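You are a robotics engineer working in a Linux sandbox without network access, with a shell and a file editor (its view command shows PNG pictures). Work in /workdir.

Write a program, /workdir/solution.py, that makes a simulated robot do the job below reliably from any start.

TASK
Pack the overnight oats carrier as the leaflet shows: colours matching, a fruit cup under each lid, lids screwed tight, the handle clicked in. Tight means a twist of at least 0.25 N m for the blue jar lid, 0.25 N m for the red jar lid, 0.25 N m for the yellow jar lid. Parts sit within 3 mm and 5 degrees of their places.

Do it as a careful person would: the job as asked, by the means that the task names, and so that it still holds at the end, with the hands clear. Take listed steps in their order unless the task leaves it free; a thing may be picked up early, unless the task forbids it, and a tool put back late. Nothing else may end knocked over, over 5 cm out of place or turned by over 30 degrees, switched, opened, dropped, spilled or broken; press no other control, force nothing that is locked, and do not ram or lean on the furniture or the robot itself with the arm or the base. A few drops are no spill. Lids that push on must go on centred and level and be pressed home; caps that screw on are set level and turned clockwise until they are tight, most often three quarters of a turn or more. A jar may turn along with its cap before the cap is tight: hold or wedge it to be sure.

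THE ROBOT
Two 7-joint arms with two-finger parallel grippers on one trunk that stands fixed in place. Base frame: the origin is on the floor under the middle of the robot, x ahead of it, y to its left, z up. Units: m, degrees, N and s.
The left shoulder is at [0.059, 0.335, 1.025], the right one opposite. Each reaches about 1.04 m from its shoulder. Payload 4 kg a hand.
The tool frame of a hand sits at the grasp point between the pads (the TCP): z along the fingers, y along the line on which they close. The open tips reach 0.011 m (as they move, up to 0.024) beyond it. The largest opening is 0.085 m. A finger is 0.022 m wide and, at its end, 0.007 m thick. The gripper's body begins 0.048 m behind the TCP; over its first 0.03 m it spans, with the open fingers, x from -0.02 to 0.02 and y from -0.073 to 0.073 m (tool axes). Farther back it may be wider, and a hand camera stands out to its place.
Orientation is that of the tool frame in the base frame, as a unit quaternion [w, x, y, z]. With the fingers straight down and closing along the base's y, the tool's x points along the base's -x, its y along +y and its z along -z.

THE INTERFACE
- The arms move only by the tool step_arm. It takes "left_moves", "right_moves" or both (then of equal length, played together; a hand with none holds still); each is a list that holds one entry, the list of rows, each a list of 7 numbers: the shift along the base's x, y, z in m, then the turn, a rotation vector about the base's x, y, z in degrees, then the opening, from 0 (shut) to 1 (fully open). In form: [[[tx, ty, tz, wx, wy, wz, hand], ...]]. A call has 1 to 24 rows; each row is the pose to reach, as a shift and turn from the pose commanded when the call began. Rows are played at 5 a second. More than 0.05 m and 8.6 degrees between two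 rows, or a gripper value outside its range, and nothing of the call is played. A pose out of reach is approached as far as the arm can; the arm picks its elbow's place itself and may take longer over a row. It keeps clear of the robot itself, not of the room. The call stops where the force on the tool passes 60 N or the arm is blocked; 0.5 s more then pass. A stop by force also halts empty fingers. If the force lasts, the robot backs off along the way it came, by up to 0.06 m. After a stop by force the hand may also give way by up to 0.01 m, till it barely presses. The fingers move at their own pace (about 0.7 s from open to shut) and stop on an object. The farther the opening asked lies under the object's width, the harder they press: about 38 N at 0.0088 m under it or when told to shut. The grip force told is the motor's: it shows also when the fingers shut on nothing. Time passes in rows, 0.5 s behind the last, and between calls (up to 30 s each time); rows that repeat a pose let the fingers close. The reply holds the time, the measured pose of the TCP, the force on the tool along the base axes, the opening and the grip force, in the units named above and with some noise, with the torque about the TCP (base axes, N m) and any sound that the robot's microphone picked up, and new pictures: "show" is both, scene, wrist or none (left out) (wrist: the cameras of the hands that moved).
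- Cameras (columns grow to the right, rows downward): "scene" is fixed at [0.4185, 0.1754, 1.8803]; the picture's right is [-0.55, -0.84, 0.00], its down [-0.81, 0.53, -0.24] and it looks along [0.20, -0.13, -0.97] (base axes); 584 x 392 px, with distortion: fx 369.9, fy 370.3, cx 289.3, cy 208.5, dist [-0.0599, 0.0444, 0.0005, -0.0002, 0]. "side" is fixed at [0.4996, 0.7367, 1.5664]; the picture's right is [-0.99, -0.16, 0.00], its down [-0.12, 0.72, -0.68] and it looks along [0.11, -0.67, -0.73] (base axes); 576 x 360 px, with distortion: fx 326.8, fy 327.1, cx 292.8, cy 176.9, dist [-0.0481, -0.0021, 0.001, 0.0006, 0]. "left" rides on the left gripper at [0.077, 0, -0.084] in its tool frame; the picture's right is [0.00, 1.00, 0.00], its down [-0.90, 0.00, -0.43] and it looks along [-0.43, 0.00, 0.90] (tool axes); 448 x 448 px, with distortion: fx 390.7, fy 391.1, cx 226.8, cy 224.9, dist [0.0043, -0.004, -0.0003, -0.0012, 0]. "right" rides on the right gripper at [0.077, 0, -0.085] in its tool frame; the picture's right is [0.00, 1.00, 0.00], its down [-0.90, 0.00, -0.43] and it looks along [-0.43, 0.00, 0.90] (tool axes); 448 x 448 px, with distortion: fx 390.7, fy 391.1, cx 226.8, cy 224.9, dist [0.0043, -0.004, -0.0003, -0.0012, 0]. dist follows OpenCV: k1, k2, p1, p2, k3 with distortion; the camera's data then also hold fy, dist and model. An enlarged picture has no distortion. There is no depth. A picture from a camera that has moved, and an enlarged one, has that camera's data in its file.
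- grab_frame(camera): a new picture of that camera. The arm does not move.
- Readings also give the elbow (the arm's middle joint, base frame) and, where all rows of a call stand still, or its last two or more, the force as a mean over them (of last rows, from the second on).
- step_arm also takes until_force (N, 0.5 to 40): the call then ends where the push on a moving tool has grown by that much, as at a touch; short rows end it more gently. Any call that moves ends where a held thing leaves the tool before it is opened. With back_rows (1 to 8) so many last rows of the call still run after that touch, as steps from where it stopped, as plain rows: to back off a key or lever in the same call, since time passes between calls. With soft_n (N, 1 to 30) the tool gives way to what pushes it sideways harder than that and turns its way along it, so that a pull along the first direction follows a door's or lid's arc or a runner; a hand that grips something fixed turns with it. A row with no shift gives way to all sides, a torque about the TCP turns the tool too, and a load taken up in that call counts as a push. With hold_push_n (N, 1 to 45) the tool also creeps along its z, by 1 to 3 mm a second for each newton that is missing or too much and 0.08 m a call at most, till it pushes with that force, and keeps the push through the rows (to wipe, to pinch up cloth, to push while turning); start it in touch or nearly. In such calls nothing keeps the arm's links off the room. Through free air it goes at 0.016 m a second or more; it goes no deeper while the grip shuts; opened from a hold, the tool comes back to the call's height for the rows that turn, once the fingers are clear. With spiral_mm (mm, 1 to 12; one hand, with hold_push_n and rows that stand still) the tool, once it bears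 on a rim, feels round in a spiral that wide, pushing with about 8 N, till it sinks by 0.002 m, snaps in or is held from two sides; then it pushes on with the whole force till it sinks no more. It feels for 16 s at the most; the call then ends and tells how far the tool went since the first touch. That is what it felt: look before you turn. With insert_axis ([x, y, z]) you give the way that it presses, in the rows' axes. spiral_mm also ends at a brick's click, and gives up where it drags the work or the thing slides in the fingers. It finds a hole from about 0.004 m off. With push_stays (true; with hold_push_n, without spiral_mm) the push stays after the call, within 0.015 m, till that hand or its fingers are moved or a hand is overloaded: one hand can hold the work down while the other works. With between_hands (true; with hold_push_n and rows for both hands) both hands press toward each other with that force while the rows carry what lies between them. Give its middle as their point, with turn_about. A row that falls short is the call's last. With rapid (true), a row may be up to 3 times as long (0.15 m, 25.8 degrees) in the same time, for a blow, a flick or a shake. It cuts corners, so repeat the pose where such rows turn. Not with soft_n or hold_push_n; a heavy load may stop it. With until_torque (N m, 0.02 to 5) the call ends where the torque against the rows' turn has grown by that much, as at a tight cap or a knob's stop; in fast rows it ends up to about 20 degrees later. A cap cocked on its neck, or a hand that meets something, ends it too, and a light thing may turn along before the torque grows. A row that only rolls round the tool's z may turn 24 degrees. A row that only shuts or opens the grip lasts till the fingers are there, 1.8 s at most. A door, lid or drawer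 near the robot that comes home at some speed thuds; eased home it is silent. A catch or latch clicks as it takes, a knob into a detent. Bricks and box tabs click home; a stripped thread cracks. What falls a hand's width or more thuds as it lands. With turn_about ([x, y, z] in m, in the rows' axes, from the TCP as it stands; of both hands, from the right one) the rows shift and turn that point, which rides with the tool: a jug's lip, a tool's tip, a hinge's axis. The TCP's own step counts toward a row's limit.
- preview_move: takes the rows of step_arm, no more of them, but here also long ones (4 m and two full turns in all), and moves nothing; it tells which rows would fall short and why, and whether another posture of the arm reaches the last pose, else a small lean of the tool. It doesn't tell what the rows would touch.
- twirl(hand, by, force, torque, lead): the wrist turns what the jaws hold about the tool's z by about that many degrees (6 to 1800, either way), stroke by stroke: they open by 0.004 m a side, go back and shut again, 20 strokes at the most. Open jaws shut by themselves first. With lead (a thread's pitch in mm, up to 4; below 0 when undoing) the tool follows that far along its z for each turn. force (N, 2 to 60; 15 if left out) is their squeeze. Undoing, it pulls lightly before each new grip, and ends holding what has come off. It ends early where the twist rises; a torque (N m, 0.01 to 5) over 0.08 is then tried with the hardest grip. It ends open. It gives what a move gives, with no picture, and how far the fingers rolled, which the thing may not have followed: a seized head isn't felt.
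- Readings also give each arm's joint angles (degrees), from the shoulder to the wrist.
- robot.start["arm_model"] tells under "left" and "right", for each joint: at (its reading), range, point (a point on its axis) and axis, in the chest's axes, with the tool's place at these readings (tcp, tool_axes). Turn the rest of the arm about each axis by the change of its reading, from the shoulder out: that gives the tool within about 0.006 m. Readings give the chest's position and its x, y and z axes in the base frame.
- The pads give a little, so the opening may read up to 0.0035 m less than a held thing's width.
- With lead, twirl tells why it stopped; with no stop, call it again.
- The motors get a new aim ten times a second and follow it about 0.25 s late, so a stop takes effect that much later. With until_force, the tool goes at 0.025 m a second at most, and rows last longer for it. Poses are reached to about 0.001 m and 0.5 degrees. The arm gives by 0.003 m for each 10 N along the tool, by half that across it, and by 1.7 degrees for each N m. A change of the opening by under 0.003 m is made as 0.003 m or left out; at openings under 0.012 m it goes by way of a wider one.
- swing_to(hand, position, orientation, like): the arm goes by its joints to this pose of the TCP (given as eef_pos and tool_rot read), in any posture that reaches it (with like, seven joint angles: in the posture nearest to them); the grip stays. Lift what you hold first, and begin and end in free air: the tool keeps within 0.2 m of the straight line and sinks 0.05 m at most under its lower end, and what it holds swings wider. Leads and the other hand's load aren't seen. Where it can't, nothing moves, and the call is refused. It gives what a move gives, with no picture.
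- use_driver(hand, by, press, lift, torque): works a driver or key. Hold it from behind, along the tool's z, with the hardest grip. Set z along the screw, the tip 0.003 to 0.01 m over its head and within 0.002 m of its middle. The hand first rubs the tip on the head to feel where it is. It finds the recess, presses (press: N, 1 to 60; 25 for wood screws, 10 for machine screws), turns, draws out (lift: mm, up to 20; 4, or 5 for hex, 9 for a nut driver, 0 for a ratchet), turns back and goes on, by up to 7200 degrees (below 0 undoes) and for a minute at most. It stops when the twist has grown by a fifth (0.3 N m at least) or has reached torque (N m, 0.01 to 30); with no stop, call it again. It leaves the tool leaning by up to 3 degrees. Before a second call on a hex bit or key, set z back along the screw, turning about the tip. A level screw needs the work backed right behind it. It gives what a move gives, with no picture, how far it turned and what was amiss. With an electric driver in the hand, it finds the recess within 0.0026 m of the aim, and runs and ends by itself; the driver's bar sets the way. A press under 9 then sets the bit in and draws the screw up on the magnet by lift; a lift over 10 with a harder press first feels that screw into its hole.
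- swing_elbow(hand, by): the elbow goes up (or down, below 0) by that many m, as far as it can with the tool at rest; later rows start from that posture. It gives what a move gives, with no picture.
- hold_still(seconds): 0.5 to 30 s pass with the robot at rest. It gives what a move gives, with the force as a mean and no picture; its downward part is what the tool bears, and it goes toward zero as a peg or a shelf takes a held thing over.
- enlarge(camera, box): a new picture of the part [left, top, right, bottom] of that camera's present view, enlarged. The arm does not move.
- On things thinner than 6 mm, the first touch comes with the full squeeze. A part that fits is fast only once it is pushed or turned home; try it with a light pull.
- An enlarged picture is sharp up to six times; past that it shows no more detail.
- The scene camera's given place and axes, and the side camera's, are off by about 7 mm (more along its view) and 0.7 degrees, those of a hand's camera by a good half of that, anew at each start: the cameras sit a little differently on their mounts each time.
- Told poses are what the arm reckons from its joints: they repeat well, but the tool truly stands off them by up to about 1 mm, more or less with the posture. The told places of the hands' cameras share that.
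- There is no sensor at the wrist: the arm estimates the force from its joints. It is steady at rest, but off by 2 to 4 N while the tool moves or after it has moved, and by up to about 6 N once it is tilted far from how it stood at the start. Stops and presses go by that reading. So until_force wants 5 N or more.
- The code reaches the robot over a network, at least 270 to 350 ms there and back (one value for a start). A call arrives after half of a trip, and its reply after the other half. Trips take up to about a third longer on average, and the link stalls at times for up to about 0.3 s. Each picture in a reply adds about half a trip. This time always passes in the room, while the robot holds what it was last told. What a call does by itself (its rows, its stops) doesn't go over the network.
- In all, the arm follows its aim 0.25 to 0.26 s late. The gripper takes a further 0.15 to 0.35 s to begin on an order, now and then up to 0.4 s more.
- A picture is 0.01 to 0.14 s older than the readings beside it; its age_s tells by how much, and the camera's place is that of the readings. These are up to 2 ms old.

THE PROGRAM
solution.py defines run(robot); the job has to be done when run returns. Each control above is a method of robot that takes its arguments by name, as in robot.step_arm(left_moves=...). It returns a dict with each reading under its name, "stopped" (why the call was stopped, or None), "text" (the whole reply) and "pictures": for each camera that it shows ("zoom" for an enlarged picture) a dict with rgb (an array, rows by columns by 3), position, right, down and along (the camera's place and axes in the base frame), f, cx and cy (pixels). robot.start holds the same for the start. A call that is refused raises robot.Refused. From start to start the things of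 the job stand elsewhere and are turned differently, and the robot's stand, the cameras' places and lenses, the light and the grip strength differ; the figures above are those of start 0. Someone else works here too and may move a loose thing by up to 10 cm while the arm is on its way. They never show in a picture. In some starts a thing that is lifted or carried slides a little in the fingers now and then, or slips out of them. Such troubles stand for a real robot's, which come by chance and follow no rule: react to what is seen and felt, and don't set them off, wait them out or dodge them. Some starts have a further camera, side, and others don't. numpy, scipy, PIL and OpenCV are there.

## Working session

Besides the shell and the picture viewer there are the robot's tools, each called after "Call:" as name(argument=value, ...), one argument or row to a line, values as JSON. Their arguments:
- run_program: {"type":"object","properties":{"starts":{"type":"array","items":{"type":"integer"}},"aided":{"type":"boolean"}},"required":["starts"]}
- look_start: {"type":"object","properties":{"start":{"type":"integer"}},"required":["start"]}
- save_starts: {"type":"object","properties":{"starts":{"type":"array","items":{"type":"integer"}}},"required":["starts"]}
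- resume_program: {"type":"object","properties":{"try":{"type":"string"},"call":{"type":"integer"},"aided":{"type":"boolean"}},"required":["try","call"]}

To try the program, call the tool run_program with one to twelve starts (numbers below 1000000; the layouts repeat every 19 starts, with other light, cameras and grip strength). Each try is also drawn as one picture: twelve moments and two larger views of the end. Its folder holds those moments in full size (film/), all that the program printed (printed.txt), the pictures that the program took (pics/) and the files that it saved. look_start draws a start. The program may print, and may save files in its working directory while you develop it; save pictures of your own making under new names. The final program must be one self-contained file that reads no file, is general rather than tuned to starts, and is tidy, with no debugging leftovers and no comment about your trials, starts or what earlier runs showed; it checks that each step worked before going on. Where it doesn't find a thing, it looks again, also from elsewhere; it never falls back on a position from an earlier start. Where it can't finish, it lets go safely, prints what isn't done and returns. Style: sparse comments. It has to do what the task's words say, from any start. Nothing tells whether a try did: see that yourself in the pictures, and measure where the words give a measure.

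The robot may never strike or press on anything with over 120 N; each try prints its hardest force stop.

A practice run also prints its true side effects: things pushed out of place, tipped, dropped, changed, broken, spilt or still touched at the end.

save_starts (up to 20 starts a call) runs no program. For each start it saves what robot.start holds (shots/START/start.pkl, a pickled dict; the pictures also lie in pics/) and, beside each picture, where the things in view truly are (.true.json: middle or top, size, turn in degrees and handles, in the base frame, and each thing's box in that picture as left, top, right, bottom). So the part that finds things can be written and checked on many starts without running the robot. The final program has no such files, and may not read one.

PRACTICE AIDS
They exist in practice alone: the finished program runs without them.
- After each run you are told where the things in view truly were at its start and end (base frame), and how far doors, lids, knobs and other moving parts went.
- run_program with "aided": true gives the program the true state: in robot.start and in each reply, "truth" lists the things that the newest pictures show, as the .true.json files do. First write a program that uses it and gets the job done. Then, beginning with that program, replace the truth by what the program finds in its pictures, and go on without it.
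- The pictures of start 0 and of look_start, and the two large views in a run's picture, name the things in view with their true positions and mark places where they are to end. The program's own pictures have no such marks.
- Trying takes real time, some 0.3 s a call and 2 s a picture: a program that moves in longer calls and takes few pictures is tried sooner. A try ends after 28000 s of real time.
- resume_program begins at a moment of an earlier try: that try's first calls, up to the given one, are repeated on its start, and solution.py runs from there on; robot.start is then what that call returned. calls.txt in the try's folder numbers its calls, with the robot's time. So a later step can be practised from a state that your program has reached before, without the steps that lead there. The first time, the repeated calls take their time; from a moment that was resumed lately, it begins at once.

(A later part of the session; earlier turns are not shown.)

```bash
cd /workdir && wc -l src/*.py && cat src/a_base.py src/b_vision.py
```

```text
  184 src/a_base.py
  244 src/b_vision.py
  197 src/c_arm.py
  188 src/d_parts.py
  159 src/e_find.py
  226 src/f_cell.py
   85 src/g_plan.py
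  363 src/h_pack.py
   48 src/y_debug.py
   17 src/z_run.py
 1711 total
"""Pack the overnight oats carrier: jars, fruit cups, lids, ice packs, spoons, handle.

The hand cameras are calibrated on the carrier, and parts are located by fitting their outlines.
A planner picks grasps that suit both ends of a move, setting a part down on the way where it
has to be stood up or passed to the other hand. Poses are 4x4 matrices; units are m and degrees.
"""
import functools
import itertools
import re

import cv2
import numpy as np
from scipy.optimize import least_squares
from scipy.spatial.transform import Rotation

HANDS = ('left', 'right')
X, Y, Z = np.eye(3)
MM = 0.001


class Trouble(Exception):
    """A step did not go as expected."""


# ---------------------------------------------------------------- geometry

def norm(v):
    return np.linalg.norm(v, axis=-1)


def unit(v):
    v = np.asarray(v, float)
    return v / np.maximum(norm(v), 1e-12)[..., None]


def dot(a, b):
    return np.sum(a * b, axis=-1)


def rot(axis, degrees):
    return Rotation.from_rotvec(np.multiply.outer(degrees, unit(axis)), degrees=True).as_matrix()


def rotvec(R):
    return Rotation.from_matrix(R).as_rotvec(degrees=True)


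def pose(R=np.eye(3), p=(0, 0, 0)):
    R, p = np.asarray(R, float), np.asarray(p, float)
    T = np.zeros(np.broadcast_shapes(R.shape[:-2], p.shape[:-1]) + (4, 4))
    T[..., :3, :3], T[..., :3, 3], T[..., 3, 3] = R, p, 1
    return T


def inv(T):
    return np.linalg.inv(T)


def place(T, points):
    return points @ np.swapaxes(T[..., :3, :3], -1, -2) + T[..., None, :3, 3]


def shifted(T, by):
    return pose(T[..., :3, :3], T[..., :3, 3] + by)


def nudged(T, twist):
    """T shifted by twist[:3] and turned about its own origin by twist[3:] (radians)."""
    return pose(Rotation.from_rotvec(twist[3:]).as_matrix() @ T[:3, :3], T[:3, 3] + twist[:3])


def twist_to(A, B):
    """The twist that nudges A onto B."""
    return np.r_[B[:3, 3] - A[:3, 3], np.radians(rotvec(B[:3, :3] @ A[:3, :3].T))]


def angle(a, b):
    return np.degrees(np.arccos(np.clip(dot(unit(a), unit(b)), -1, 1)))


def apart(A, B):
    return norm(A[:3, 3] - B[:3, 3]), norm(rotvec(A[:3, :3] @ B[:3, :3].T))


def heading(v):
    return np.degrees(np.arctan2(v[..., 1], v[..., 0]))


def wrap(degrees, period=360):
    return (degrees + period / 2) % period - period / 2


def turned_onto(T, a, b):
    """T turned about its origin, by the least angle, so that direction a becomes b."""
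    return pose(rot(np.cross(a, b) + 1e-12 * X, angle(a, b)) @ T[:3, :3], T[:3, 3])


class Solids:
    """Boxes, each cut by a cylinder round its own z: rows of (pose, half sizes, radius)."""

    def __init__(self, rows):
        self.rows = list(rows)
        self.frames = np.array([r[0] for r in self.rows]).reshape(-1, 4, 4)
        self.half = np.array([r[1] for r in self.rows], float).reshape(-1, 3)
        self.radius = np.array([r[2] for r in self.rows], float)

    def __add__(self, other):
        return Solids(self.rows + other.rows)

    def at(self, T):
        return Solids((T @ frame, half, radius) for frame, half, radius in self.rows)

    def scaled(self, factor):
        return Solids((pose(frame[:3, :3], frame[:3, 3] * factor), np.multiply(half, factor), radius * factor)
                      for frame, half, radius in self.rows)

    def corners(self, grow=0.0):
        """For each solid, points that span it."""
        ring = rot(Z, np.arange(0, 360, 22.5)) @ X
        spans = []
        for frame, half, radius in zip(self.frames, self.half + grow, self.radius + grow):
            flat = np.clip(ring * 9, -half, half)
            flat = ring * radius if radius <= half[:2].min() else flat * np.minimum(1, radius / norm(flat))[:, None]
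            spans.append(place(frame, np.vstack([flat + half * Z, flat - half * Z])))
        return spans

    def local(self, points, pick=slice(None)):
        frames = self.frames[pick]
        return (points - frames[:, None, :3, 3]) @ frames[:, :3, :3]

    def distances(self, points, pick=slice(None)):
        p = self.local(points, pick)
        x, y, z = np.moveaxis(np.abs(p) - self.half[pick, None], -1, 0)

        def join(a, b):
            return np.hypot(np.maximum(a, 0), np.maximum(b, 0)) + np.minimum(np.maximum(a, b), 0)
        flat = np.maximum(join(x, y), np.hypot(p[..., 0], p[..., 1]) - self.radius[pick, None])
        return join(flat, z)

    def clearance(self, balls, most=0.03):
        """Free gap of each set of balls (..., n, xyzr), counted up to most."""
        flat = balls.reshape(-1, 4)
        gaps = np.full(len(flat), float(most))
        extent = (np.abs(self.frames[:, :3, :3]) @ self.half[..., None])[..., 0] + most
        low, high = flat[:, :3] - flat[:, 3:], flat[:, :3] + flat[:, 3:]
        start, end = self.frames[:, :3, 3] - extent, self.frames[:, :3, 3] + extent
        for i in np.flatnonzero(np.all((start < high.max(0)) & (end > low.min(0)), axis=1)):
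            near = np.flatnonzero(low[:, 2] < end[i, 2])
            near = near[np.all((low[near] < end[i]) & (high[near] > start[i]), axis=1)]
            gaps[near] = np.minimum(gaps[near], self.distances(flat[near, :3], [i])[0] - flat[near, 3])
        return gaps.reshape(balls.shape[:-1]).min(-1)

    def hide(self, eye, points, slack=1.2 * MM):
        """Which points lie behind a solid, seen from eye."""
        if not self.rows or not len(points):
            return np.zeros(len(points), bool)
        o = self.local(eye[None])
        d = self.local(points) - o
        length = norm(d)
        d = d / length[..., None] + 1e-9
        half = self.half[:, None] - 0.2 * MM
        a, b = (-half - o) / d, (half - o) / d
        enter, leave = np.minimum(a, b).max(-1), np.maximum(a, b).min(-1)
        dd, od = dot(d[..., :2], d[..., :2]), dot(o[..., :2], d[..., :2])
        root = od ** 2 - dd * (dot(o[..., :2], o[..., :2]) - (self.radius[:, None] - 0.2 * MM) ** 2)
        span = np.sqrt(np.maximum(root, 0))
        enter = np.maximum(enter, (-od - span) / dd)
        leave = np.minimum(leave, (-od + span) / dd)
        return np.any((root > 0) & (enter < leave) & (enter > 0) & (enter < length - slack), axis=0)


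def block(half, centre=(0, 0, 0), radius=9e3, R=np.eye(3)):
    return pose(R, centre), half, radius


def post(radius, z0, z1, x=0.0, y=0.0):
    return block((radius, radius, (z1 - z0) / 2), (x, y, (z0 + z1) / 2), radius)


def rod(radius, a, b):
    a, b = np.array(a, float), np.array(b, float)
    return block((radius, radius, norm(b - a) / 2), (a + b) / 2, radius, turned_onto(np.eye(4), Z, b - a)[:3, :3])


# ---------------------------------------------------------------- outlines and their fit to pictures

PLAIN, RED, BLUE, YELLOW, CYAN, GREY, SLATE, LIGHT, DARK, OWN = range(10)
# Columns of an edge table: point, tangent, normals of both faces, outward direction, tint, crease flag.
POINT, TANGENT, FACE_A, FACE_B, OUT = (slice(i, i + 3) for i in range(0, 15, 3))
TINT, CREASE = 15, 16
COARSE, NEAR, FINE = (np.array(reaches) * MM for reaches in ((12, 8, 5, 3, 1.5), (6, 3, 1.5), (3, 1.5, 1)))


def rounded(hx, hy, r, n=5):
    """Corners of a rounded rectangle, anticlockwise."""
    corners = []
    for k, (sx, sy) in enumerate(((1, 1), (-1, 1), (-1, -1), (1, -1))):
        a = np.radians(90 * k + np.linspace(0, 90, n + 1))
        corners += list(np.c_[sx * (hx - r) + r * np.cos(a), sy * (hy - r) + r * np.sin(a)])
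    return np.array(corners)


def box(hx, hy, x=0.0, y=0.0):
    return np.array([(x + hx, y + hy), (x - hx, y + hy), (x - hx, y - hy), (x + hx, y - hy)])


def oval(rx, ry=None, x=0.0, y=0.0, n=40):
    a = np.linspace(0, 2 * np.pi, n, endpoint=False)
    return np.c_[x + rx * np.cos(a), y + (ry or rx) * np.sin(a)]


def edge_rows(*columns):
    n = len(columns[0])
    return np.hstack([np.broadcast_to(c, (n, 3 if i < 5 else 1)) for i, c in enumerate(columns)])


def wall_normals(shape):
    sides = np.c_[np.roll(shape, -1, 0) - shape, np.zeros(len(shape))]
    return sides, unit(np.cross(sides, Z))


def rim(shape, z, up, tint, crease=False, hollow=False, painted=False, step=3.0):
    """The edge where a prism's wall meets its top (up 1) or bottom (up -1)."""
    sides, normals = wall_normals(shape)
    counts = np.maximum(1, np.round(norm(sides) / step)).astype(int)
    i = np.repeat(np.arange(len(shape)), counts)
    t = np.concatenate([(np.arange(c) + 0.5) / c for c in counts])[:, None]
    wall = normals[i] * (-1 if hollow else 1)
    points = np.c_[shape, np.full(len(shape), z)][i] + sides[i] * t
    if painted:
        return edge_rows(points, unit(sides[i]), wall, 0 * Z, up * Z, tint, 0)
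    return edge_rows(points, unit(sides[i]), wall, up * Z, wall + up * Z, tint, crease)


def flanks(shape, z0, z1, tint, step=3.0):
    """The upright edges of a prism."""
    after = wall_normals(shape)[1]
    before = np.roll(after, 1, 0)
    n = max(2, round((z1 - z0) / step))
    return np.vstack([edge_rows(np.c_[shape, np.full(len(shape), z)], Z, before, after, before + after, tint, 0)
                      for z in z0 + (z1 - z0) * (np.arange(n) + 0.5) / n])


def prism(shape, z0, z1, tint, crease=False):
    return np.vstack([rim(shape, z0, -1, tint), rim(shape, z1, 1, tint, crease), flanks(shape, z0, z1, tint)])


def moved_edges(T, edges):
    out = edges.copy()
    out[:, :15] = (edges[:, :15].reshape(-1, 5, 3) @ T[:3, :3].T).reshape(-1, 15)
    out[:, POINT] += T[:3, 3]
    return out


def is_tinted(edges):
    return (edges[:, TINT] > PLAIN) & (edges[:, TINT] < LIGHT)


def ramp(value, low, high):
    return np.clip((value - low) / (high - low), 0, 1)


def camera_pose(picture):
    return pose(np.column_stack([picture[k] for k in ('right', 'down', 'along')]), picture['position'])


class Outline:
    """The edges of a thing, and the solids with which it blocks the sight."""

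    def __init__(self, edges, opaque, on_hand=False):
        self.edges, self.opaque, self.on_hand = edges, opaque, on_hand


class View:
    """An enlarged picture from a hand camera, with how much each pixel looks like each tint."""

    def __init__(self, picture, arm):
        self.arm, self.gap, self.told = arm, arm.gap, camera_pose(picture)
        self.tool = self.told @ inv(CAMERA)
        self.f, self.centre = picture['f'], np.array([picture['cx'], picture['cy']])
        self.rgb = cv2.GaussianBlur(picture['rgb'].astype(np.float32), (0, 0), 0.7)
        self.size = np.array(self.rgb.shape[1::-1])
        self.recalibrate()
        red, green, blue = np.moveaxis(np.log(cv2.GaussianBlur(self.rgb, (0, 0), 0.6) + 15), -1, 0)
        metal = (cv2.dilate(self.clear, np.ones((21, 21))) == 0) & (self.rgb[..., 1] > 90)
        if metal.sum() > 100:
            arm.cast = np.clip([np.median((channel - green)[metal]) for channel in (red, blue)], -0.08, 0.08)
        u, v = red - green - arm.cast[0], blue - green - arm.cast[1]
        grey, shade = ramp(v - u, -0.24, -0.12), ramp(self.rgb[..., 1], 180, 90)
        self.tints = np.array([0 * u, ramp(u + 0.3 * np.minimum(v, 0), 0.25, 0.55),
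                               ramp(v - np.maximum(u, 0) - 0.06 * shade, 0.04, 0.28),
                               ramp(-v - np.maximum(1.7 * u, 0.22) - 0.25 * shade, 0.06, 0.22),
                               ramp(-u - 2 * np.maximum(v, 0) - 0.15 * shade, 0.08, 0.22),
                               grey, grey * ramp(np.percentile(red, 75) - red, 0.2, 0.4)])

    def move_to(self, T):
        self.pose, self.eye = T, T[:3, 3]

    def recalibrate(self):
        self.move_to(self.told @ self.arm.mount)
        self.clear = np.ones(self.size[::-1], np.uint8)
        balls = moved_balls(self.tool, gripper_balls(self.gap))
        for centre, depth, radius in zip(*self.project(balls[:, :3]), balls[:, 3]):
            if depth > 0.045:
                cv2.circle(self.clear, tuple(centre.astype(int)), int(self.f * (radius * 1.1 + MM) / depth), 0, -1)

    def project(self, points):
        c = (points - self.eye) @ self.pose[:3, :3]
        return c[..., :2] / np.maximum(c[..., 2:], 1e-3) * self.f + self.centre, c[..., 2]

    def on_level(self, pixel, z):
        ray = self.pose[:3, :3] @ np.r_[(pixel - self.centre) / self.f, 1]
        return self.eye + ray * (z - self.eye[2]) / min(ray[2], -1e-3)

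    def shows(self, points, on_hand=False):
        pixels, depth = self.project(points)
        inside = np.all((pixels > 4) & (pixels < self.size - 5), axis=-1) & (depth > 0.03)
        column, row = np.clip(pixels, 0, self.size - 1).astype(int).T
        return inside & ((self.clear[row, column] > 0) | on_hand)

    def visible(self, outline, T, others):
        """The edges that this view should show of an outline at pose T."""
        sight = unit(place(inv(T), self.eye[None]) - outline.edges[:, POINT])
        a, b = dot(sight, outline.edges[:, FACE_A]), dot(sight, outline.edges[:, FACE_B])
        crease = (a > 0.1) & (b > 0.1) & (outline.edges[:, CREASE] > 0)
        keep = np.where(outline.edges[:, FACE_B].any(axis=1), (a > 0) != (b > 0), a > 0.27) | crease
        edges = moved_edges(T, outline.edges[keep])
        edges[crease[keep] & is_tinted(edges), TINT] = PLAIN
        edges[crease[keep], OUT] = edges[crease[keep], FACE_A]
        edges = edges[self.shows(edges[:, POINT], outline.on_hand)]
        edges = edges[~outline.opaque.hide(place(inv(T), self.eye[None])[0], place(inv(T), edges[:, POINT]))]
        return edges[~others.hide(self.eye, edges[:, POINT])]

    def patches(self, tint, explained, faint=0.5):
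        """Outlines of the patches of a tint that lie outside the explained solids."""
        mask = (self.tints[tint] > faint).astype(np.uint8) & self.clear
        for corners in explained.corners(2 * MM):
            pixels, depth = self.project(corners)
            if depth.min() > 0.02:
                cv2.fillConvexPoly(mask, cv2.convexHull(pixels.astype(np.int32)), 0)
        mask = cv2.morphologyEx(mask, cv2.MORPH_OPEN, np.ones((2, 2), np.uint8))
        contours = cv2.findContours(mask, cv2.RETR_EXTERNAL, cv2.CHAIN_APPROX_SIMPLE)[0]
        return [contour[:, 0] - 0.5 for contour in contours if cv2.contourArea(contour) > 160 * faint]

    def match(self, edges, reach, on_hand=False):
        """Search across each edge; gives normals, found pixels, weights and m per pixel."""
        pixels, depth = self.project(edges[:, POINT])
        tangent = unit(self.project(edges[:, POINT] + MM * edges[:, TANGENT])[0] - pixels)
        normal = tangent[:, ::-1] * [1, -1]
        normal[dot(self.project(edges[:, POINT] + MM * edges[:, OUT])[0] - pixels, normal) < 0] *= -1
        scale = np.median(depth) / self.f
        span = int(np.clip(reach / scale, 3, 70))
        steps = np.arange(-span - 3, span + 4)
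        grid = (pixels[:, None] + normal[:, None] * steps[:, None]).astype(np.float32)

        def sample(image):
            return sum(cv2.remap(image, (grid + k * tangent[:, None]).astype(np.float32), None, cv2.INTER_LINEAR,
                                 borderMode=cv2.BORDER_REPLICATE) for k in (-1.5, 0, 1.5)) / 3
        profile = sample(self.rgb)
        change = (profile[:, 4:-2] - profile[:, 2:-4]) / 2
        slope = norm(change)
        tint = edges[:, TINT].astype(int)
        fall = np.ones_like(slope)
        for t in np.unique(tint):
            if t in (LIGHT, DARK):
                fall[tint == t] = change[tint == t].sum(-1) * (1 if t == DARK else -1) > 0
            elif t != PLAIN:
                p = sample(self.tints[t])[tint == t]
                fall[tint == t] = (p[:, :-6] + p[:, 1:-5] - p[:, 5:-1] - p[:, 6:]) / 2
        peak = np.zeros_like(slope, bool)
        peak[:, 1:-1] = (slope[:, 1:-1] >= slope[:, :-2]) & (slope[:, 1:-1] > slope[:, 2:])
        free = (cv2.remap(self.clear, grid[:, 3:-3], None, cv2.INTER_NEAREST) > 0) | on_hand
        score = (peak & free & (fall > 0.3) & (slope > 3.5)) * np.minimum(fall, 0.7) * np.sqrt(slope)
        score = score * np.exp(-0.7 * (steps[3:-3] / span) ** 2)
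        best, row = np.clip(score.argmax(1), 1, 2 * span - 1), np.arange(len(edges))
        a, b, c = slope[row, best - 1], slope[row, best], slope[row, best + 1]
        offset = best - span + np.clip(0.5 * (a - c) / np.minimum(a - 2 * b + c, -1e-6), -1, 1)
        weight = (score[row, best] > 0) * np.where(is_tinted(edges), 1, np.minimum(b / 20, 0.6))
        return normal, pixels + normal * offset[:, None], weight, scale


class Fit:
    """A fitted pose, its information matrix, and how many of the edges due were found."""

    def __init__(self, T, information, counts):
        self.pose, self.information = T, information
        counts = np.array(counts, float).reshape(-1, 4)
        self.due, self.found = counts[:, :2].sum(0) + counts[:, 2:].sum(0) / 2
        self.share = self.found / (self.due + 4)
        self.merit = self.share * self.found ** 0.2
        self.witnesses = int(np.sum((counts[:, 1] >= 8) & (counts[:, 1] > 0.4 * counts[:, 0])))


def fit_outline(outline, T, views, others, reaches, spread=(30, 30, 30, 30, 30, 30), frame=None):
    """Move T till the edges lie on the pictures'; spread (mm and degrees, in frame) holds it near T."""
    start, lever = T, np.eye(6)
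    if frame is not None:
        lever[:3, 3:] = np.cross(np.eye(3), (frame - T)[:3, 3]).T
        lever = np.kron(np.eye(2), frame[:3, :3].T) @ lever
    stiffness = lever.T @ np.diag(np.r_[np.multiply(spread[:3], MM), np.radians(spread[3:])] ** -2.0) @ lever
    for reach in reaches:
        seen = []
        for view in views:
            edges = view.visible(outline, T, others)
            if reach > 3.5 * MM and is_tinted(edges).any():
                edges = edges[is_tinted(edges)]
            if len(edges):
                seen.append((view, place(inv(T), edges[:, POINT]), is_tinted(edges),
                             *view.match(edges, reach, outline.on_hand)))
        for _ in range(3):
            H, g, counts = stiffness.copy(), stiffness @ twist_to(T, start), []
            for view, local, tinted, normal, found, weight, scale in seen:
                points = place(T, local)
                pixels, depth = view.project(points)
                error = dot(found - pixels, normal) * scale
                along = np.c_[normal, -dot(normal, pixels - view.centre) / view.f] @ view.pose[:3, :3].T
                along *= (view.f * scale / np.maximum(depth, 0.02))[:, None]
                J = np.c_[along, np.cross(points - T[:3, 3], along)]
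                w = weight / (1 + (error / max(reach / 2.5, 0.8 * scale)) ** 2) ** 2
                w *= 20 / max(len(w), 60) / (0.1 * MM + 0.3 * scale) ** 2
                H += J.T @ (J * w[:, None])
                g += J.T @ (w * error)
                hit = (weight > 0) & (np.abs(error) < 0.6 * MM + 0.9 * scale)
                counts.append((tinted.sum(), hit[tinted].sum(), (~tinted).sum(), hit[~tinted].sum()))
            T = nudged(T, np.linalg.solve(H, g))
    return Fit(T, H, counts)
```

```bash
cd /workdir && cat src/c_arm.py src/d_parts.py
```

```text
# ---------------------------------------------------------------- arms

UPPER_ARM, FOREARM, WRIST_TO_TCP = 0.4208, 0.3143, 0.3095
MAX_GAP = 0.0853
DOWN = np.diag([1.0, -1.0, -1.0])
CAMERA = pose(rot(Y, -25.5) @ rot(Z, 90), [0.0768, 0, -0.0847])
REST_JOINTS = [-20, 8, 0, 100, 0, 72, 20]


def tip_reach(gap):
    """How far the finger tips stand beyond the TCP at this opening."""
    return min(0.024, np.sqrt(0.05715 ** 2 - (gap / 2 - 0.005) ** 2) - 0.032)


def gripper_balls(gap):
    """The hand as balls (x, y, z, radius) in the tool frame."""
    g, tip = gap / 2 / MM, tip_reach(gap) / MM
    finger = [(x, g + 3.7, tip - back, 3.7) for x in (-7.6, 0, 7.6) for back in (3.5, 9.5, 15.5, 21.5, 27.5, 34)]
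    finger += [(x, g + 7.5, tip - back, 5) for x in (-3, 3) for back in (11, 18, 25, 32)]
    finger += [(x, g + y, tip - back, 8) for x in (-7, 7) for y, back in ((8, 44), (16, 49), (24, 51))]
    for t in np.linspace(0.2, 1, 5):
        finger += [(x, (g + 24) * (1 - t) + (54 + g / 6) * t, (tip - 51) * (1 - t) - (60 + g / 1.8) * t, 9) for x in (-8, 8)]
    for t in (0.3, 0.6):
        finger += [(x, (g + 8) * (1 - t) + 13 * t, (tip - 44) * (1 - t) - 75 * t, 8) for x in (-11.5, 11.5)]
    body = [(x, y, -58, 10) for x in (-9, 9) for y in (-14, 0, 14)]
    body += [(0, y, -82, 21) for y in (-42, -21, 0, 21, 42)]
    body += [(0, 0, -back, r) for back, r in ((122, 42), (150, 42), (190, 45), (230, 48), (270, 52), (310, 58))]
    body += [(79, 0, -99, 22), (53, 0, -113, 10)]
    body += [(-43, y, -back, 17) for y in (-13, 13) for back in (92, 110)]
    body += [(62, y, -150, 21) for y in (-32, 0, 32)]
    return np.array(finger + [(x, -y, z, r) for x, y, z, r in finger] + body) * MM


def moved_balls(T, balls):
    centres = place(T, balls[:, :3])
    return np.concatenate([centres, np.broadcast_to(balls[:, 3:], centres.shape[:-1] + (1,))], axis=-1)


def backed(T, by):
    return shifted(T, -by * T[..., :3, 2])


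def yaw_and_lean(R):
    """Split a tool orientation into a turn about the vertical and a lean that turns with it."""
    q = Rotation.from_matrix(R @ DOWN).as_quat()
    yaw = wrap(2 * np.degrees(np.arctan2(q[2], q[3])))
    return yaw, rotvec(rot(Z, -yaw) @ R @ DOWN)


def blend(A, B, extra_turn=0, pivot=0.0, step=0.02):
    """Poses from A to B; the point pivot behind the TCP goes straight, and a level load stays level."""
    (yaw_a, lean_a), (yaw_b, lean_b) = yaw_and_lean(A[:3, :3]), yaw_and_lean(B[:3, :3])
    turn = wrap(yaw_b - yaw_a) + extra_turn
    n = int(max(norm(A[:3, 3] - B[:3, 3]) / step, (abs(turn) + norm(lean_b - lean_a)) / (step * 300))) + 1
    t = np.linspace(0, 1, n + 1)[:, None]
    leans = Rotation.from_rotvec(lean_a * (1 - t) + lean_b * t, degrees=True).as_matrix()
    R = rot(Z, yaw_a + turn * t[:, 0]) @ leans @ DOWN
    return backed(pose(R, backed(A, pivot)[:3, 3] * (1 - t) + backed(B, pivot)[:3, 3] * t), -pivot)


def aim_camera(target, direction, distance, roll):
    """Tool poses whose camera looks at target; roll is the heading of the picture's top."""
    along = unit(direction)
    top = rot(Z, roll) @ X
    down = -unit(top - along * dot(top, along)[..., None])
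    R = np.stack(np.broadcast_arrays(np.cross(down, along), down, along), axis=-1)
    return pose(R, target - along * distance) @ inv(CAMERA)


class Arm:
    """One arm: its reach, its readings and its basic moves."""

    def __init__(self, robot, name):
        self.robot, self.name = robot, name
        self.reading = robot.start
        self.shoulder = np.add(robot.start['chest position'], robot.start['arm_model'][name]['point'][0]) + 0.1284 * Z
        self.side = np.sign(self.shoulder[1])
        self.rest = pose(DOWN, self.shoulder + [0.33, 0.12 * self.side, 0.03])
        self.opening = 1.0
        self.mount, self.cast = np.eye(4), np.zeros(2)
        self.load = self.hold = None
        self.width = self.held_gap = 0.0
        self.engaged = self.snapped = False
        self.bias = (camera_pose(robot.start['pictures'][name]) @ inv(CAMERA))[:3, 3] - self.read('eef_pos')
        self.aim, self.trust = self.pose, 0

    def read(self, key):
        return np.array(self.reading[f'{self.name}_{key}'], float)

    @property
    def pose(self):
        R = Rotation.from_quat(np.roll(self.read('tool_rot'), -1)).as_matrix()
        return pose(R, self.read('eef_pos') + self.bias)

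    @property
    def gap(self):
        return float(self.read('finger_gap'))

    def posture(self, T):
        """Shoulder to wrist distance and the three wrist joints, with the elbow up."""
        x, z = T[..., :3, 0], T[..., :3, 2]
        line = backed(T, WRIST_TO_TCP)[..., :3, 3] - self.shoulder
        reach, line = norm(line), unit(line)
        side = unit(np.cross(Z, line))
        c = np.clip((FOREARM ** 2 + reach ** 2 - UPPER_ARM ** 2) / (2 * FOREARM * reach), -1, 1)[..., None]
        fore = c * line - np.sqrt(1 - c ** 2) * np.cross(line, side)
        hinge = unit(np.cross(fore, z))
        twist = np.degrees(np.arctan2(dot(z, side), dot(z, np.cross(side, fore))))
        roll = np.degrees(np.arctan2(dot(x, hinge), dot(x, np.cross(z, hinge))))
        return reach, twist, angle(fore, z), roll

    def strain(self, T):
        """0 in an easy posture, 1 at the edge of what the arm should be asked to do."""
        reach, twist, bend, roll = self.posture(T)
        return np.max([0 * reach, (reach - 0.64) / 0.085, (0.40 - reach) / 0.10, (np.abs(twist) - 60) / 45,
                       (35 - bend) / 20, (bend - 90) / 22, (np.abs(roll) - 110) / 48], axis=0)

    @property
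    def solids(self):
        hand = Solids([block((25, 70, 50), (0, 0, -30)), block((85, 55, 45), (20, 0, -120)),
                       post(58, -370, -160)]).scaled(MM).at(self.pose)
        return hand + hand.at(pose(p=-0.08 * Z)) if self.load else hand

    def call(self, control, **options):
        try:
            reply = getattr(self.robot, control)(**options)
        except self.robot.Refused as refusal:
            raise Trouble(f'{control} was refused: {refusal}') from None
        self.reading = {**self.reading, **reply}
        self.snapped |= bool(re.search('heard:.*(snap|click)', reply['text']))
        trace(self, control, options, reply)  #DBG
        return reply

    def snap(self):
        width = self.robot.start['pictures'][self.name]['rgb'].shape[1::-1]
        view = View(self.call('enlarge', camera=self.name, box=[0, 0, *width])['pictures']['zoom'], self)
        # The camera's place is steadier than the readings, and the commanded pose isn't told at all.
        self.bias = self.bias + (view.tool - self.pose)[:3, 3] / 10
        self.trust = min(self.trust + 1, 5)
        log('   aim', twist_to(self.aim, view.tool) * np.r_[[1000] * 3, [57.3] * 3], self.trust, self.bias / MM)  #DBG
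        self.aim = nudged(self.aim, twist_to(self.aim, view.tool) / self.trust)
        keep(view, self)  #DBG
        return view

    def resync(self):
        self.aim, self.trust = self.pose, 0

    def play(self, poses, **options):
        """One step_arm call through the poses; tells why it stopped, if it did."""
        twists = [twist_to(self.aim, T) for T in poses]
        rows = [[*twist[:3].tolist(), *np.degrees(twist[3:]).tolist(), self.opening] for twist in twists]
        stopped = self.call('step_arm', **{f'{self.name}_moves': [rows]}, **options)['stopped']
        self.aim = poses[-1]
        off = apart(self.aim, self.pose)[0]
        if stopped or off > 4 * MM or 'hold_push_n' in options:
            self.resync()
        return stopped or ('fell short' if off > 0.015 else None)

    def follow(self, path, speed=0.04, **options):
        """Run along a path, easing in and out; speed is in m a row."""
        path = np.concatenate([self.aim[None], path])
        twists = np.array([twist_to(A, B) for A, B in zip(path, path[1:])])
        way = np.r_[0, np.cumsum(np.maximum(norm(twists[:, :3]) / speed, np.degrees(norm(twists[:, 3:])) / 7.5) + 1e-6)]
        steps = np.ones(int(way[-1] + 1.6))
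        steps[[0, -1]] = 0.7 if len(steps) > 2 else 1
        marks = np.interp(np.cumsum(steps) / steps.sum() * way[-1], way, np.arange(len(way)))
        poses = [nudged(path[i], twists[i] * (u - i)) for u in marks for i in [min(int(u), len(twists) - 1)]]
        for chunk in np.array_split(poses, (len(poses) + 22) // 23):
            first = np.degrees(norm(twist_to(self.aim, chunk[0])[3:])) > 8.3 or apart(self.aim, chunk[0])[0] > 0.048
            lead_in = [nudged(self.aim, twist_to(self.aim, chunk[0]) / 2)] * int(first)
            stopped = self.play([*lead_in, *chunk], **options)
            if stopped:
                return stopped
        return None

    def line(self, T, speed=0.02, **options):
        return self.follow(T[None], speed, **options)

    def roll(self, by, step, **options):
        """Turn the upright tool about its own axis in rows of step degrees; gives how far, and any stop."""
        before, angles = heading(self.pose[:3, 0]), np.linspace(0, by, int(np.ceil(abs(by) / step)) + 1)[1:]
        stopped = self.play(self.aim @ pose(rot(Z, angles)), **options)
        return wrap(before - heading(self.pose[:3, 0]) - by / 2) + by / 2, stopped

    def set_gap(self, gap):
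        self.opening = float(np.clip(gap / MAX_GAP, 0, 1))

    def grip(self, gap):
        self.set_gap(gap)
        self.play([self.aim] * 2)

    def swing_home(self):
        self.call('swing_to', hand=self.name, position=self.rest[:3, 3].tolist(), like=REST_JOINTS,
                  orientation=np.roll(Rotation.from_matrix(self.rest[:3, :3]).as_quat(), 1).tolist())
        self.resync()


# ---------------------------------------------------------------- the kit (sizes in mm)

COLOURS = {'blue': BLUE, 'red': RED, 'yellow': YELLOW}
PITCH, FLOOR, POCKET_X, TUBE_X, SLOT_X, SLOT_Y, SOCKET_Y = 78, 6, -24, 23, 53, 48, 124
FINGER_ROOM = 3.5 * MM


def pinches(width, closing, approach, points, tilts, bites, cost=0.0):
    """Grasps (tool pose, width, cost) with the tips a bite beyond a point, tilted about the closing line."""
    grasps = []
    for point, tilt, bite, side in itertools.product(points, tilts, bites, (1, -1)):
        z = rot(closing, tilt) @ approach
        x = np.cross(closing, z)
        aside = 4 * np.sin(np.radians(2 * tilt)) * (bite < 8)
        centre = (point + z * bite - x * aside) * MM - z * tip_reach(width * MM)
        T = pose(np.column_stack([side * x, side * np.array(closing), z]), centre)
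        grasps.append((T, width * MM, cost + (max(bites) - bite) / 30 + norm(np.subtract(point, points[0])) / 60))
    return grasps


class Kind:
    """A sort of part: how it looks, the room it takes, how it rests and how it may be held."""

    def __init__(self, edges, solids, opaque=None, centre=(0, 0, 0), turns=(np.eye(3),), rests=((Z, 360),),
                 twin=None, grasps=(), depth=0, squeeze=9, tint=OWN, holders=(), rank=0, slack=3, faint=0.5,
                 give=(0.7, 0.3, 0.7, 0.5, 0.8, 0.5), sag=0):
        self.edges = np.vstack(edges)
        self.edges[:, POINT] *= MM
        self.solids, self.opaque = Solids(solids).scaled(MM), Solids(solids if opaque is None else opaque).scaled(MM)
        self.hull, self.rank = np.unique(np.vstack(self.solids.corners()).round(5), axis=0), rank
        self.balls = np.c_[self.hull, np.zeros(len(self.hull))]
        self.centre, self.depth, self.squeeze, self.tint = np.multiply(centre, MM), depth * MM, squeeze * MM, tint
        self.slack, self.faint, self.give, self.sag = slack * MM, faint, give, sag * MM
        self.fastens, self.slender = slack > 3, bool(holders)
        self.turns, self.holders = pose(np.array(turns)), Solids(holders).scaled(MM)
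        self.rests = [(turned_onto(np.eye(4), up, Z), period) for up, period in rests]
        self.twin = None if twin is None else pose(rot(twin, 180), self.centre - rot(twin, 180) @ self.centre)
        kept = []
        for T, width, cost in grasps:
            alike = kept and np.abs(self.turns[:, None] @ np.array([k[0] for k in kept]) - T).max((2, 3)).min() < 1e-5
            if not alike and self.solids.clearance(moved_balls(T, gripper_balls(width + 2 * FINGER_ROOM))) > 2 * MM:
                end_on = ramp(np.abs(unit((T @ CAMERA)[:3, 3])[2]), 0.9, 0.98)
                kept.append((T, width, cost + 1.5 * end_on))
        self.grasps, self.widths, self.costs = (np.array([k[i] for k in kept]) for i in range(3))


def carrier_kind():
    edges, solids = [rim(box(70, 138), FLOOR, 1, DARK, step=9), rim(box(70, 138), 0, -1, DARK, step=9)], []

    def pocket(hx, hy, x, y, tint):
        for z, up in ((26, 1), (FLOOR + 0.5, -1)):
            edges.append(rim(box(hx + 3, hy + 3, x, y), z, up, tint, step=5))
            edges.append(rim(box(hx, hy, x, y), z, up, tint, hollow=True, step=5))
        for s in (1, -1):
            solids.append(block((1.5, hy + 3, 13), (x + s * (hx + 1.5), y, 13)))
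            solids.append(block((hx + 3, 1.5, 13), (x, y + s * (hy + 1.5), 13)))

    def tube(bore, x, y, z, tint):
        edges.append(prism(oval(10.5, None, x, y, 20), FLOOR + 0.5, z, tint))
        edges.append(rim(oval(bore, None, x, y, 16), z, 1, LIGHT, crease=True, hollow=True))
        solids.append(post(10.5, 0, z, x, y))
    for tint, row in zip(COLOURS.values(), (1, 0, -1)):
        pocket(26.2, 26.2, POCKET_X, row * PITCH, tint)
        tube(6.6, TUBE_X, row * PITCH, 34, tint)
    for side in (1, -1):
        pocket(10.1, 36.15, SLOT_X, side * SLOT_Y, LIGHT)
        tube(6.35, 0, side * SOCKET_Y, 28, LIGHT)
    grasps = [grasp for side in (1, -1) for yaw in (0, -20, 20) for grasp in pinches(
        21, rot(Z, yaw) @ X, -Z, [(0, side * SOCKET_Y, 23)], range(-60, 61, 15), (9,), abs(yaw) / 100)]
    return Kind(edges, solids + [block((70, 138, FLOOR / 2), (0, 0, FLOOR / 2))], grasps=grasps)


def jar_kind():
    band = rounded(25.2, 25.2, 8.4)
    return Kind([rim(band, 28, -1, OWN, painted=True), rim(band, 40, 1, OWN, painted=True), flanks(band, 28, 40, PLAIN),
                 prism(rounded(23.1, 23.1, 7.7), 3, 46, PLAIN, crease=True)],
                [block((25.5, 25.5, 27.5), (0, 0, 27.5), 32.5), post(23.3, 55, 70)],
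                opaque=[block((22.8, 22.8, 21.3), (0, 0, 24.5), 29), block((25, 25, 6), (0, 0, 34), 31.5)],
                centre=(0, 0, 34), turns=rot(Z, [0, 90, 180, 270]), rests=((Z, 90), (X, 360), (-Z, 90)), twin=X,
                grasps=pinches(50, Y, -Z, [(0, 0, 34), (0, 0, 42), (0, 0, 48)], range(-135, 136, 15), (16, 6)),
                depth=20, rank=3, faint=0.2)


def cup_kind():
    return Kind([prism(oval(22.45), 14, 26, OWN, crease=True), rim(oval(20.6), 26, 1, LIGHT, crease=True, hollow=True, step=1.5),
                 flanks(oval(18), 0, 14, OWN), rim(oval(18), 0, -1, OWN)],
                [post(22.5, 14, 26), post(18, 0, 14)], centre=(0, 0, 15), turns=rot(Z, np.arange(0, 360, 15)),
                rests=((Z, 15), (-Z, 15), (rot(Y, -18) @ X, 360)), twin=X,
                grasps=pinches(45, Y, -Z, [(0, 0, 21), (0, 0, 22.5)], range(-135, 136, 15), (5.5,)), depth=14, squeeze=4, rank=1)


def lid_kind():
    return Kind([rim(oval(28.8), 0, -1, OWN), rim(oval(28.3), 28.5, 1, OWN, crease=True), flanks(oval(29), 2, 26, OWN),
                 rim(oval(24.5), 0, -1, PLAIN, crease=True, hollow=True)],
                [post(29, 0, 29)], opaque=[post(28, 0.5, 28)], centre=(0, 0, 14.3), turns=rot(Z, np.arange(0, 360, 15)),
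                rests=((Z, 15), (-Z, 15), (X, 360)), twin=X,
                grasps=pinches(57, Y, -Z, [(0, 0, 15), (0, 0, 19)], range(-135, 136, 15), (9, 5)), depth=28, slack=7)


def pack_kind():
    half, r = np.array([35, 9, 29]), 2.5
    edges = [moved_edges(pose(np.roll(np.eye(3), k, 0)), flanks(rounded(a, b, r, 3), r - c, c - r, OWN))
             for k in range(3) for a, b, c in [np.roll(half, -k)]]
    around = range(-90, 91, 15)
    return Kind(edges, [block(half)], opaque=[block(half - 1)], turns=[np.eye(3), *rot(np.eye(3), 180)],
                rests=((Z, 180), (Y, 180), (X, 180)),
                grasps=pinches(18, Y, -Z, [(0, 0, 8), (0, 0, 14)], around, (8,))
                + pinches(70, X, -Z, [(0, 0, 6), (0, 0, 14)], around, (10, 3), 0.3)
                + pinches(58, Z, -X, [(6, 0, 0)], around, (10, 3), 0.3), depth=20)


def spoon_kind():
    bowl = pose(rot(Y, -90), (-3, 0, 87))
    return Kind([flanks(oval(6, n=24), 1.5, 62, OWN), rim(oval(5, n=16), 0.3, -1, OWN),
                 moved_edges(bowl, np.vstack([rim(oval(17, 12, n=30), 0, 1, OWN), rim(oval(17, 12, n=30), -1, -1, OWN)]))],
                [post(6, 0, 72), block((3, 12, 17), (0, 0, 87))], opaque=[post(5.8, 0, 62), post(4, 62, 72), block((2, 8, 12), (0, 0, 87))],
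                centre=(0, 0, 55), rests=((Z, 360), (X, 360), (-X, 360)), twin=Z,
                grasps=pinches(6, X, -Z, [(0, 0, 88), (0, 0, 93)], range(-60, 61, 10), (10,))
                + [grasp for roll in range(-30, 31, 15) for grasp in pinches(
                    12, rot(Z, roll) @ Y, -Z, [(0, 0, 52)], range(-120, 121, 15), (3,), 1 + abs(roll) / 100)],
                depth=28, holders=[post(11, 0, 20)], rank=2, give=(0.1, 0.3, 0.1, 0.7, 0.05, 0.5), sag=20)


def handle_kind():
    bend = [(0, SOCKET_Y - 30 + 30 * np.cos(a), 105 + 30 * np.sin(a)) for a in np.radians(np.linspace(0, 90, 5))]
    line = np.array([(0, SOCKET_Y, 0), *bend, (0, 45, 135)])
    tubes = [rod(6, a * flip, b * flip) for a, b in zip(line, line[1:]) for flip in ((1, 1, 1), (1, -1, 1))]
    sleeve = rod(10, (0, -45, 135), (0, 45, 135))
    edges = [moved_edges(frame, flanks(oval(6, n=24), -half[2], half[2], GREY, step=5)) for frame, half, _ in tubes]
    grasps = [grasp for roll in range(-90, 91, 10) for grasp in pinches(
        20, rot(Y, roll) @ X, rot(Y, roll) @ -Z, [(0, 0, 135)], (0, -20, 20), (12,), abs(roll) / 90)]
    return Kind(edges + [moved_edges(sleeve[0], prism(oval(10, n=24), -45, 45, SLATE))], tubes + [sleeve],
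                centre=(0, 0, 135), turns=rot(Z, [0, 180]), rests=((Z, 180), (X, 360)), grasps=grasps, depth=22, tint=SLATE,
                holders=[post(11, 0, 20, 0, side * SOCKET_Y) for side in (1, -1)], rank=4, slack=7,
                give=(0.7, 0.3, 0.7, 1.2, 0.8, 0.5))


def pad_outline(gap):
    """The far edges and tips of both finger pads, in the tool frame."""
    pad = rim(rounded(11.2, 30, 5.6, 4), 0, 1, DARK, step=2)
    pad = pad[(pad[:, 1] > -4) & ((pad[:, 0] < 0) | (pad[:, 1] > 28))]
    pad[:, POINT], pad[:, OUT], pad[:, FACE_A], pad[:, FACE_B] = pad[:, POINT] * MM, pad[:, FACE_A], Z, -Z
    sides = [pose(rot(X, 90), (0, s * (gap / 2 + 0.2 * MM), tip_reach(gap) - 29.6 * MM)) for s in (1, -1)]
    return Outline(np.vstack([moved_edges(side, pad) for side in sides]), Solids([]), on_hand=True)


class Part(Outline):
    """One thing of the kit; seat is its place in the carrier's frame."""

    def __init__(self, name, kind, tint=None, seat=(0, 0, 0)):
        self.name, self.kind, self.tint = name, kind, tint or kind.tint
        super().__init__(kind.edges.copy(), kind.opaque)
        self.edges[self.edges[:, TINT] == OWN, TINT] = self.tint
        self.standing = Outline(self.edges[self.edges[:, 2] > 22 * MM], self.opaque) if kind.slender else self
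        self.seat = pose(p=np.multiply(seat, MM))
        self.pose = self.base = self.holder = self.stage = None
        self.packed = self.tight = False
        self.proud = self.turned = 0.0

    @property
    def done(self):
        return self.packed and (self.tight or not self.kind.fastens)

    @property
    def middle(self):
        return place(self.pose, self.kind.centre[None])[0]

    @property
    def solids(self):
        return self.kind.solids.at(self.pose)


def kit():
    """The parts in the leaflet's order."""
    jar, cup, lid, pack, spoon = jar_kind(), cup_kind(), lid_kind(), pack_kind(), spoon_kind()

    def three(noun, kind, x, z):
        return [Part(f'{colour} {noun}', kind, tint, (x, row * PITCH, FLOOR + z))
                for (colour, tint), row in zip(COLOURS.items(), (1, 0, -1))]
    packs = [Part(f'{hand} ice pack', pack, CYAN, (SLOT_X, side * SLOT_Y, FLOOR + 29)) for hand, side in zip(HANDS, (1, -1))]
    for part in packs:
        part.seat[:3, :3] = rot(Z, 90)
    jars, cups, lids = three('jar', jar, POCKET_X, 0), three('cup', cup, POCKET_X, 56), three('lid', lid, POCKET_X, 56)
    for part, base in zip(cups + lids, jars + jars):
        part.base = base
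    return jars + cups + lids + packs + three('spoon', spoon, TUBE_X, 0) + [Part('handle', handle_kind(), seat=(0, 0, FLOOR))]
```

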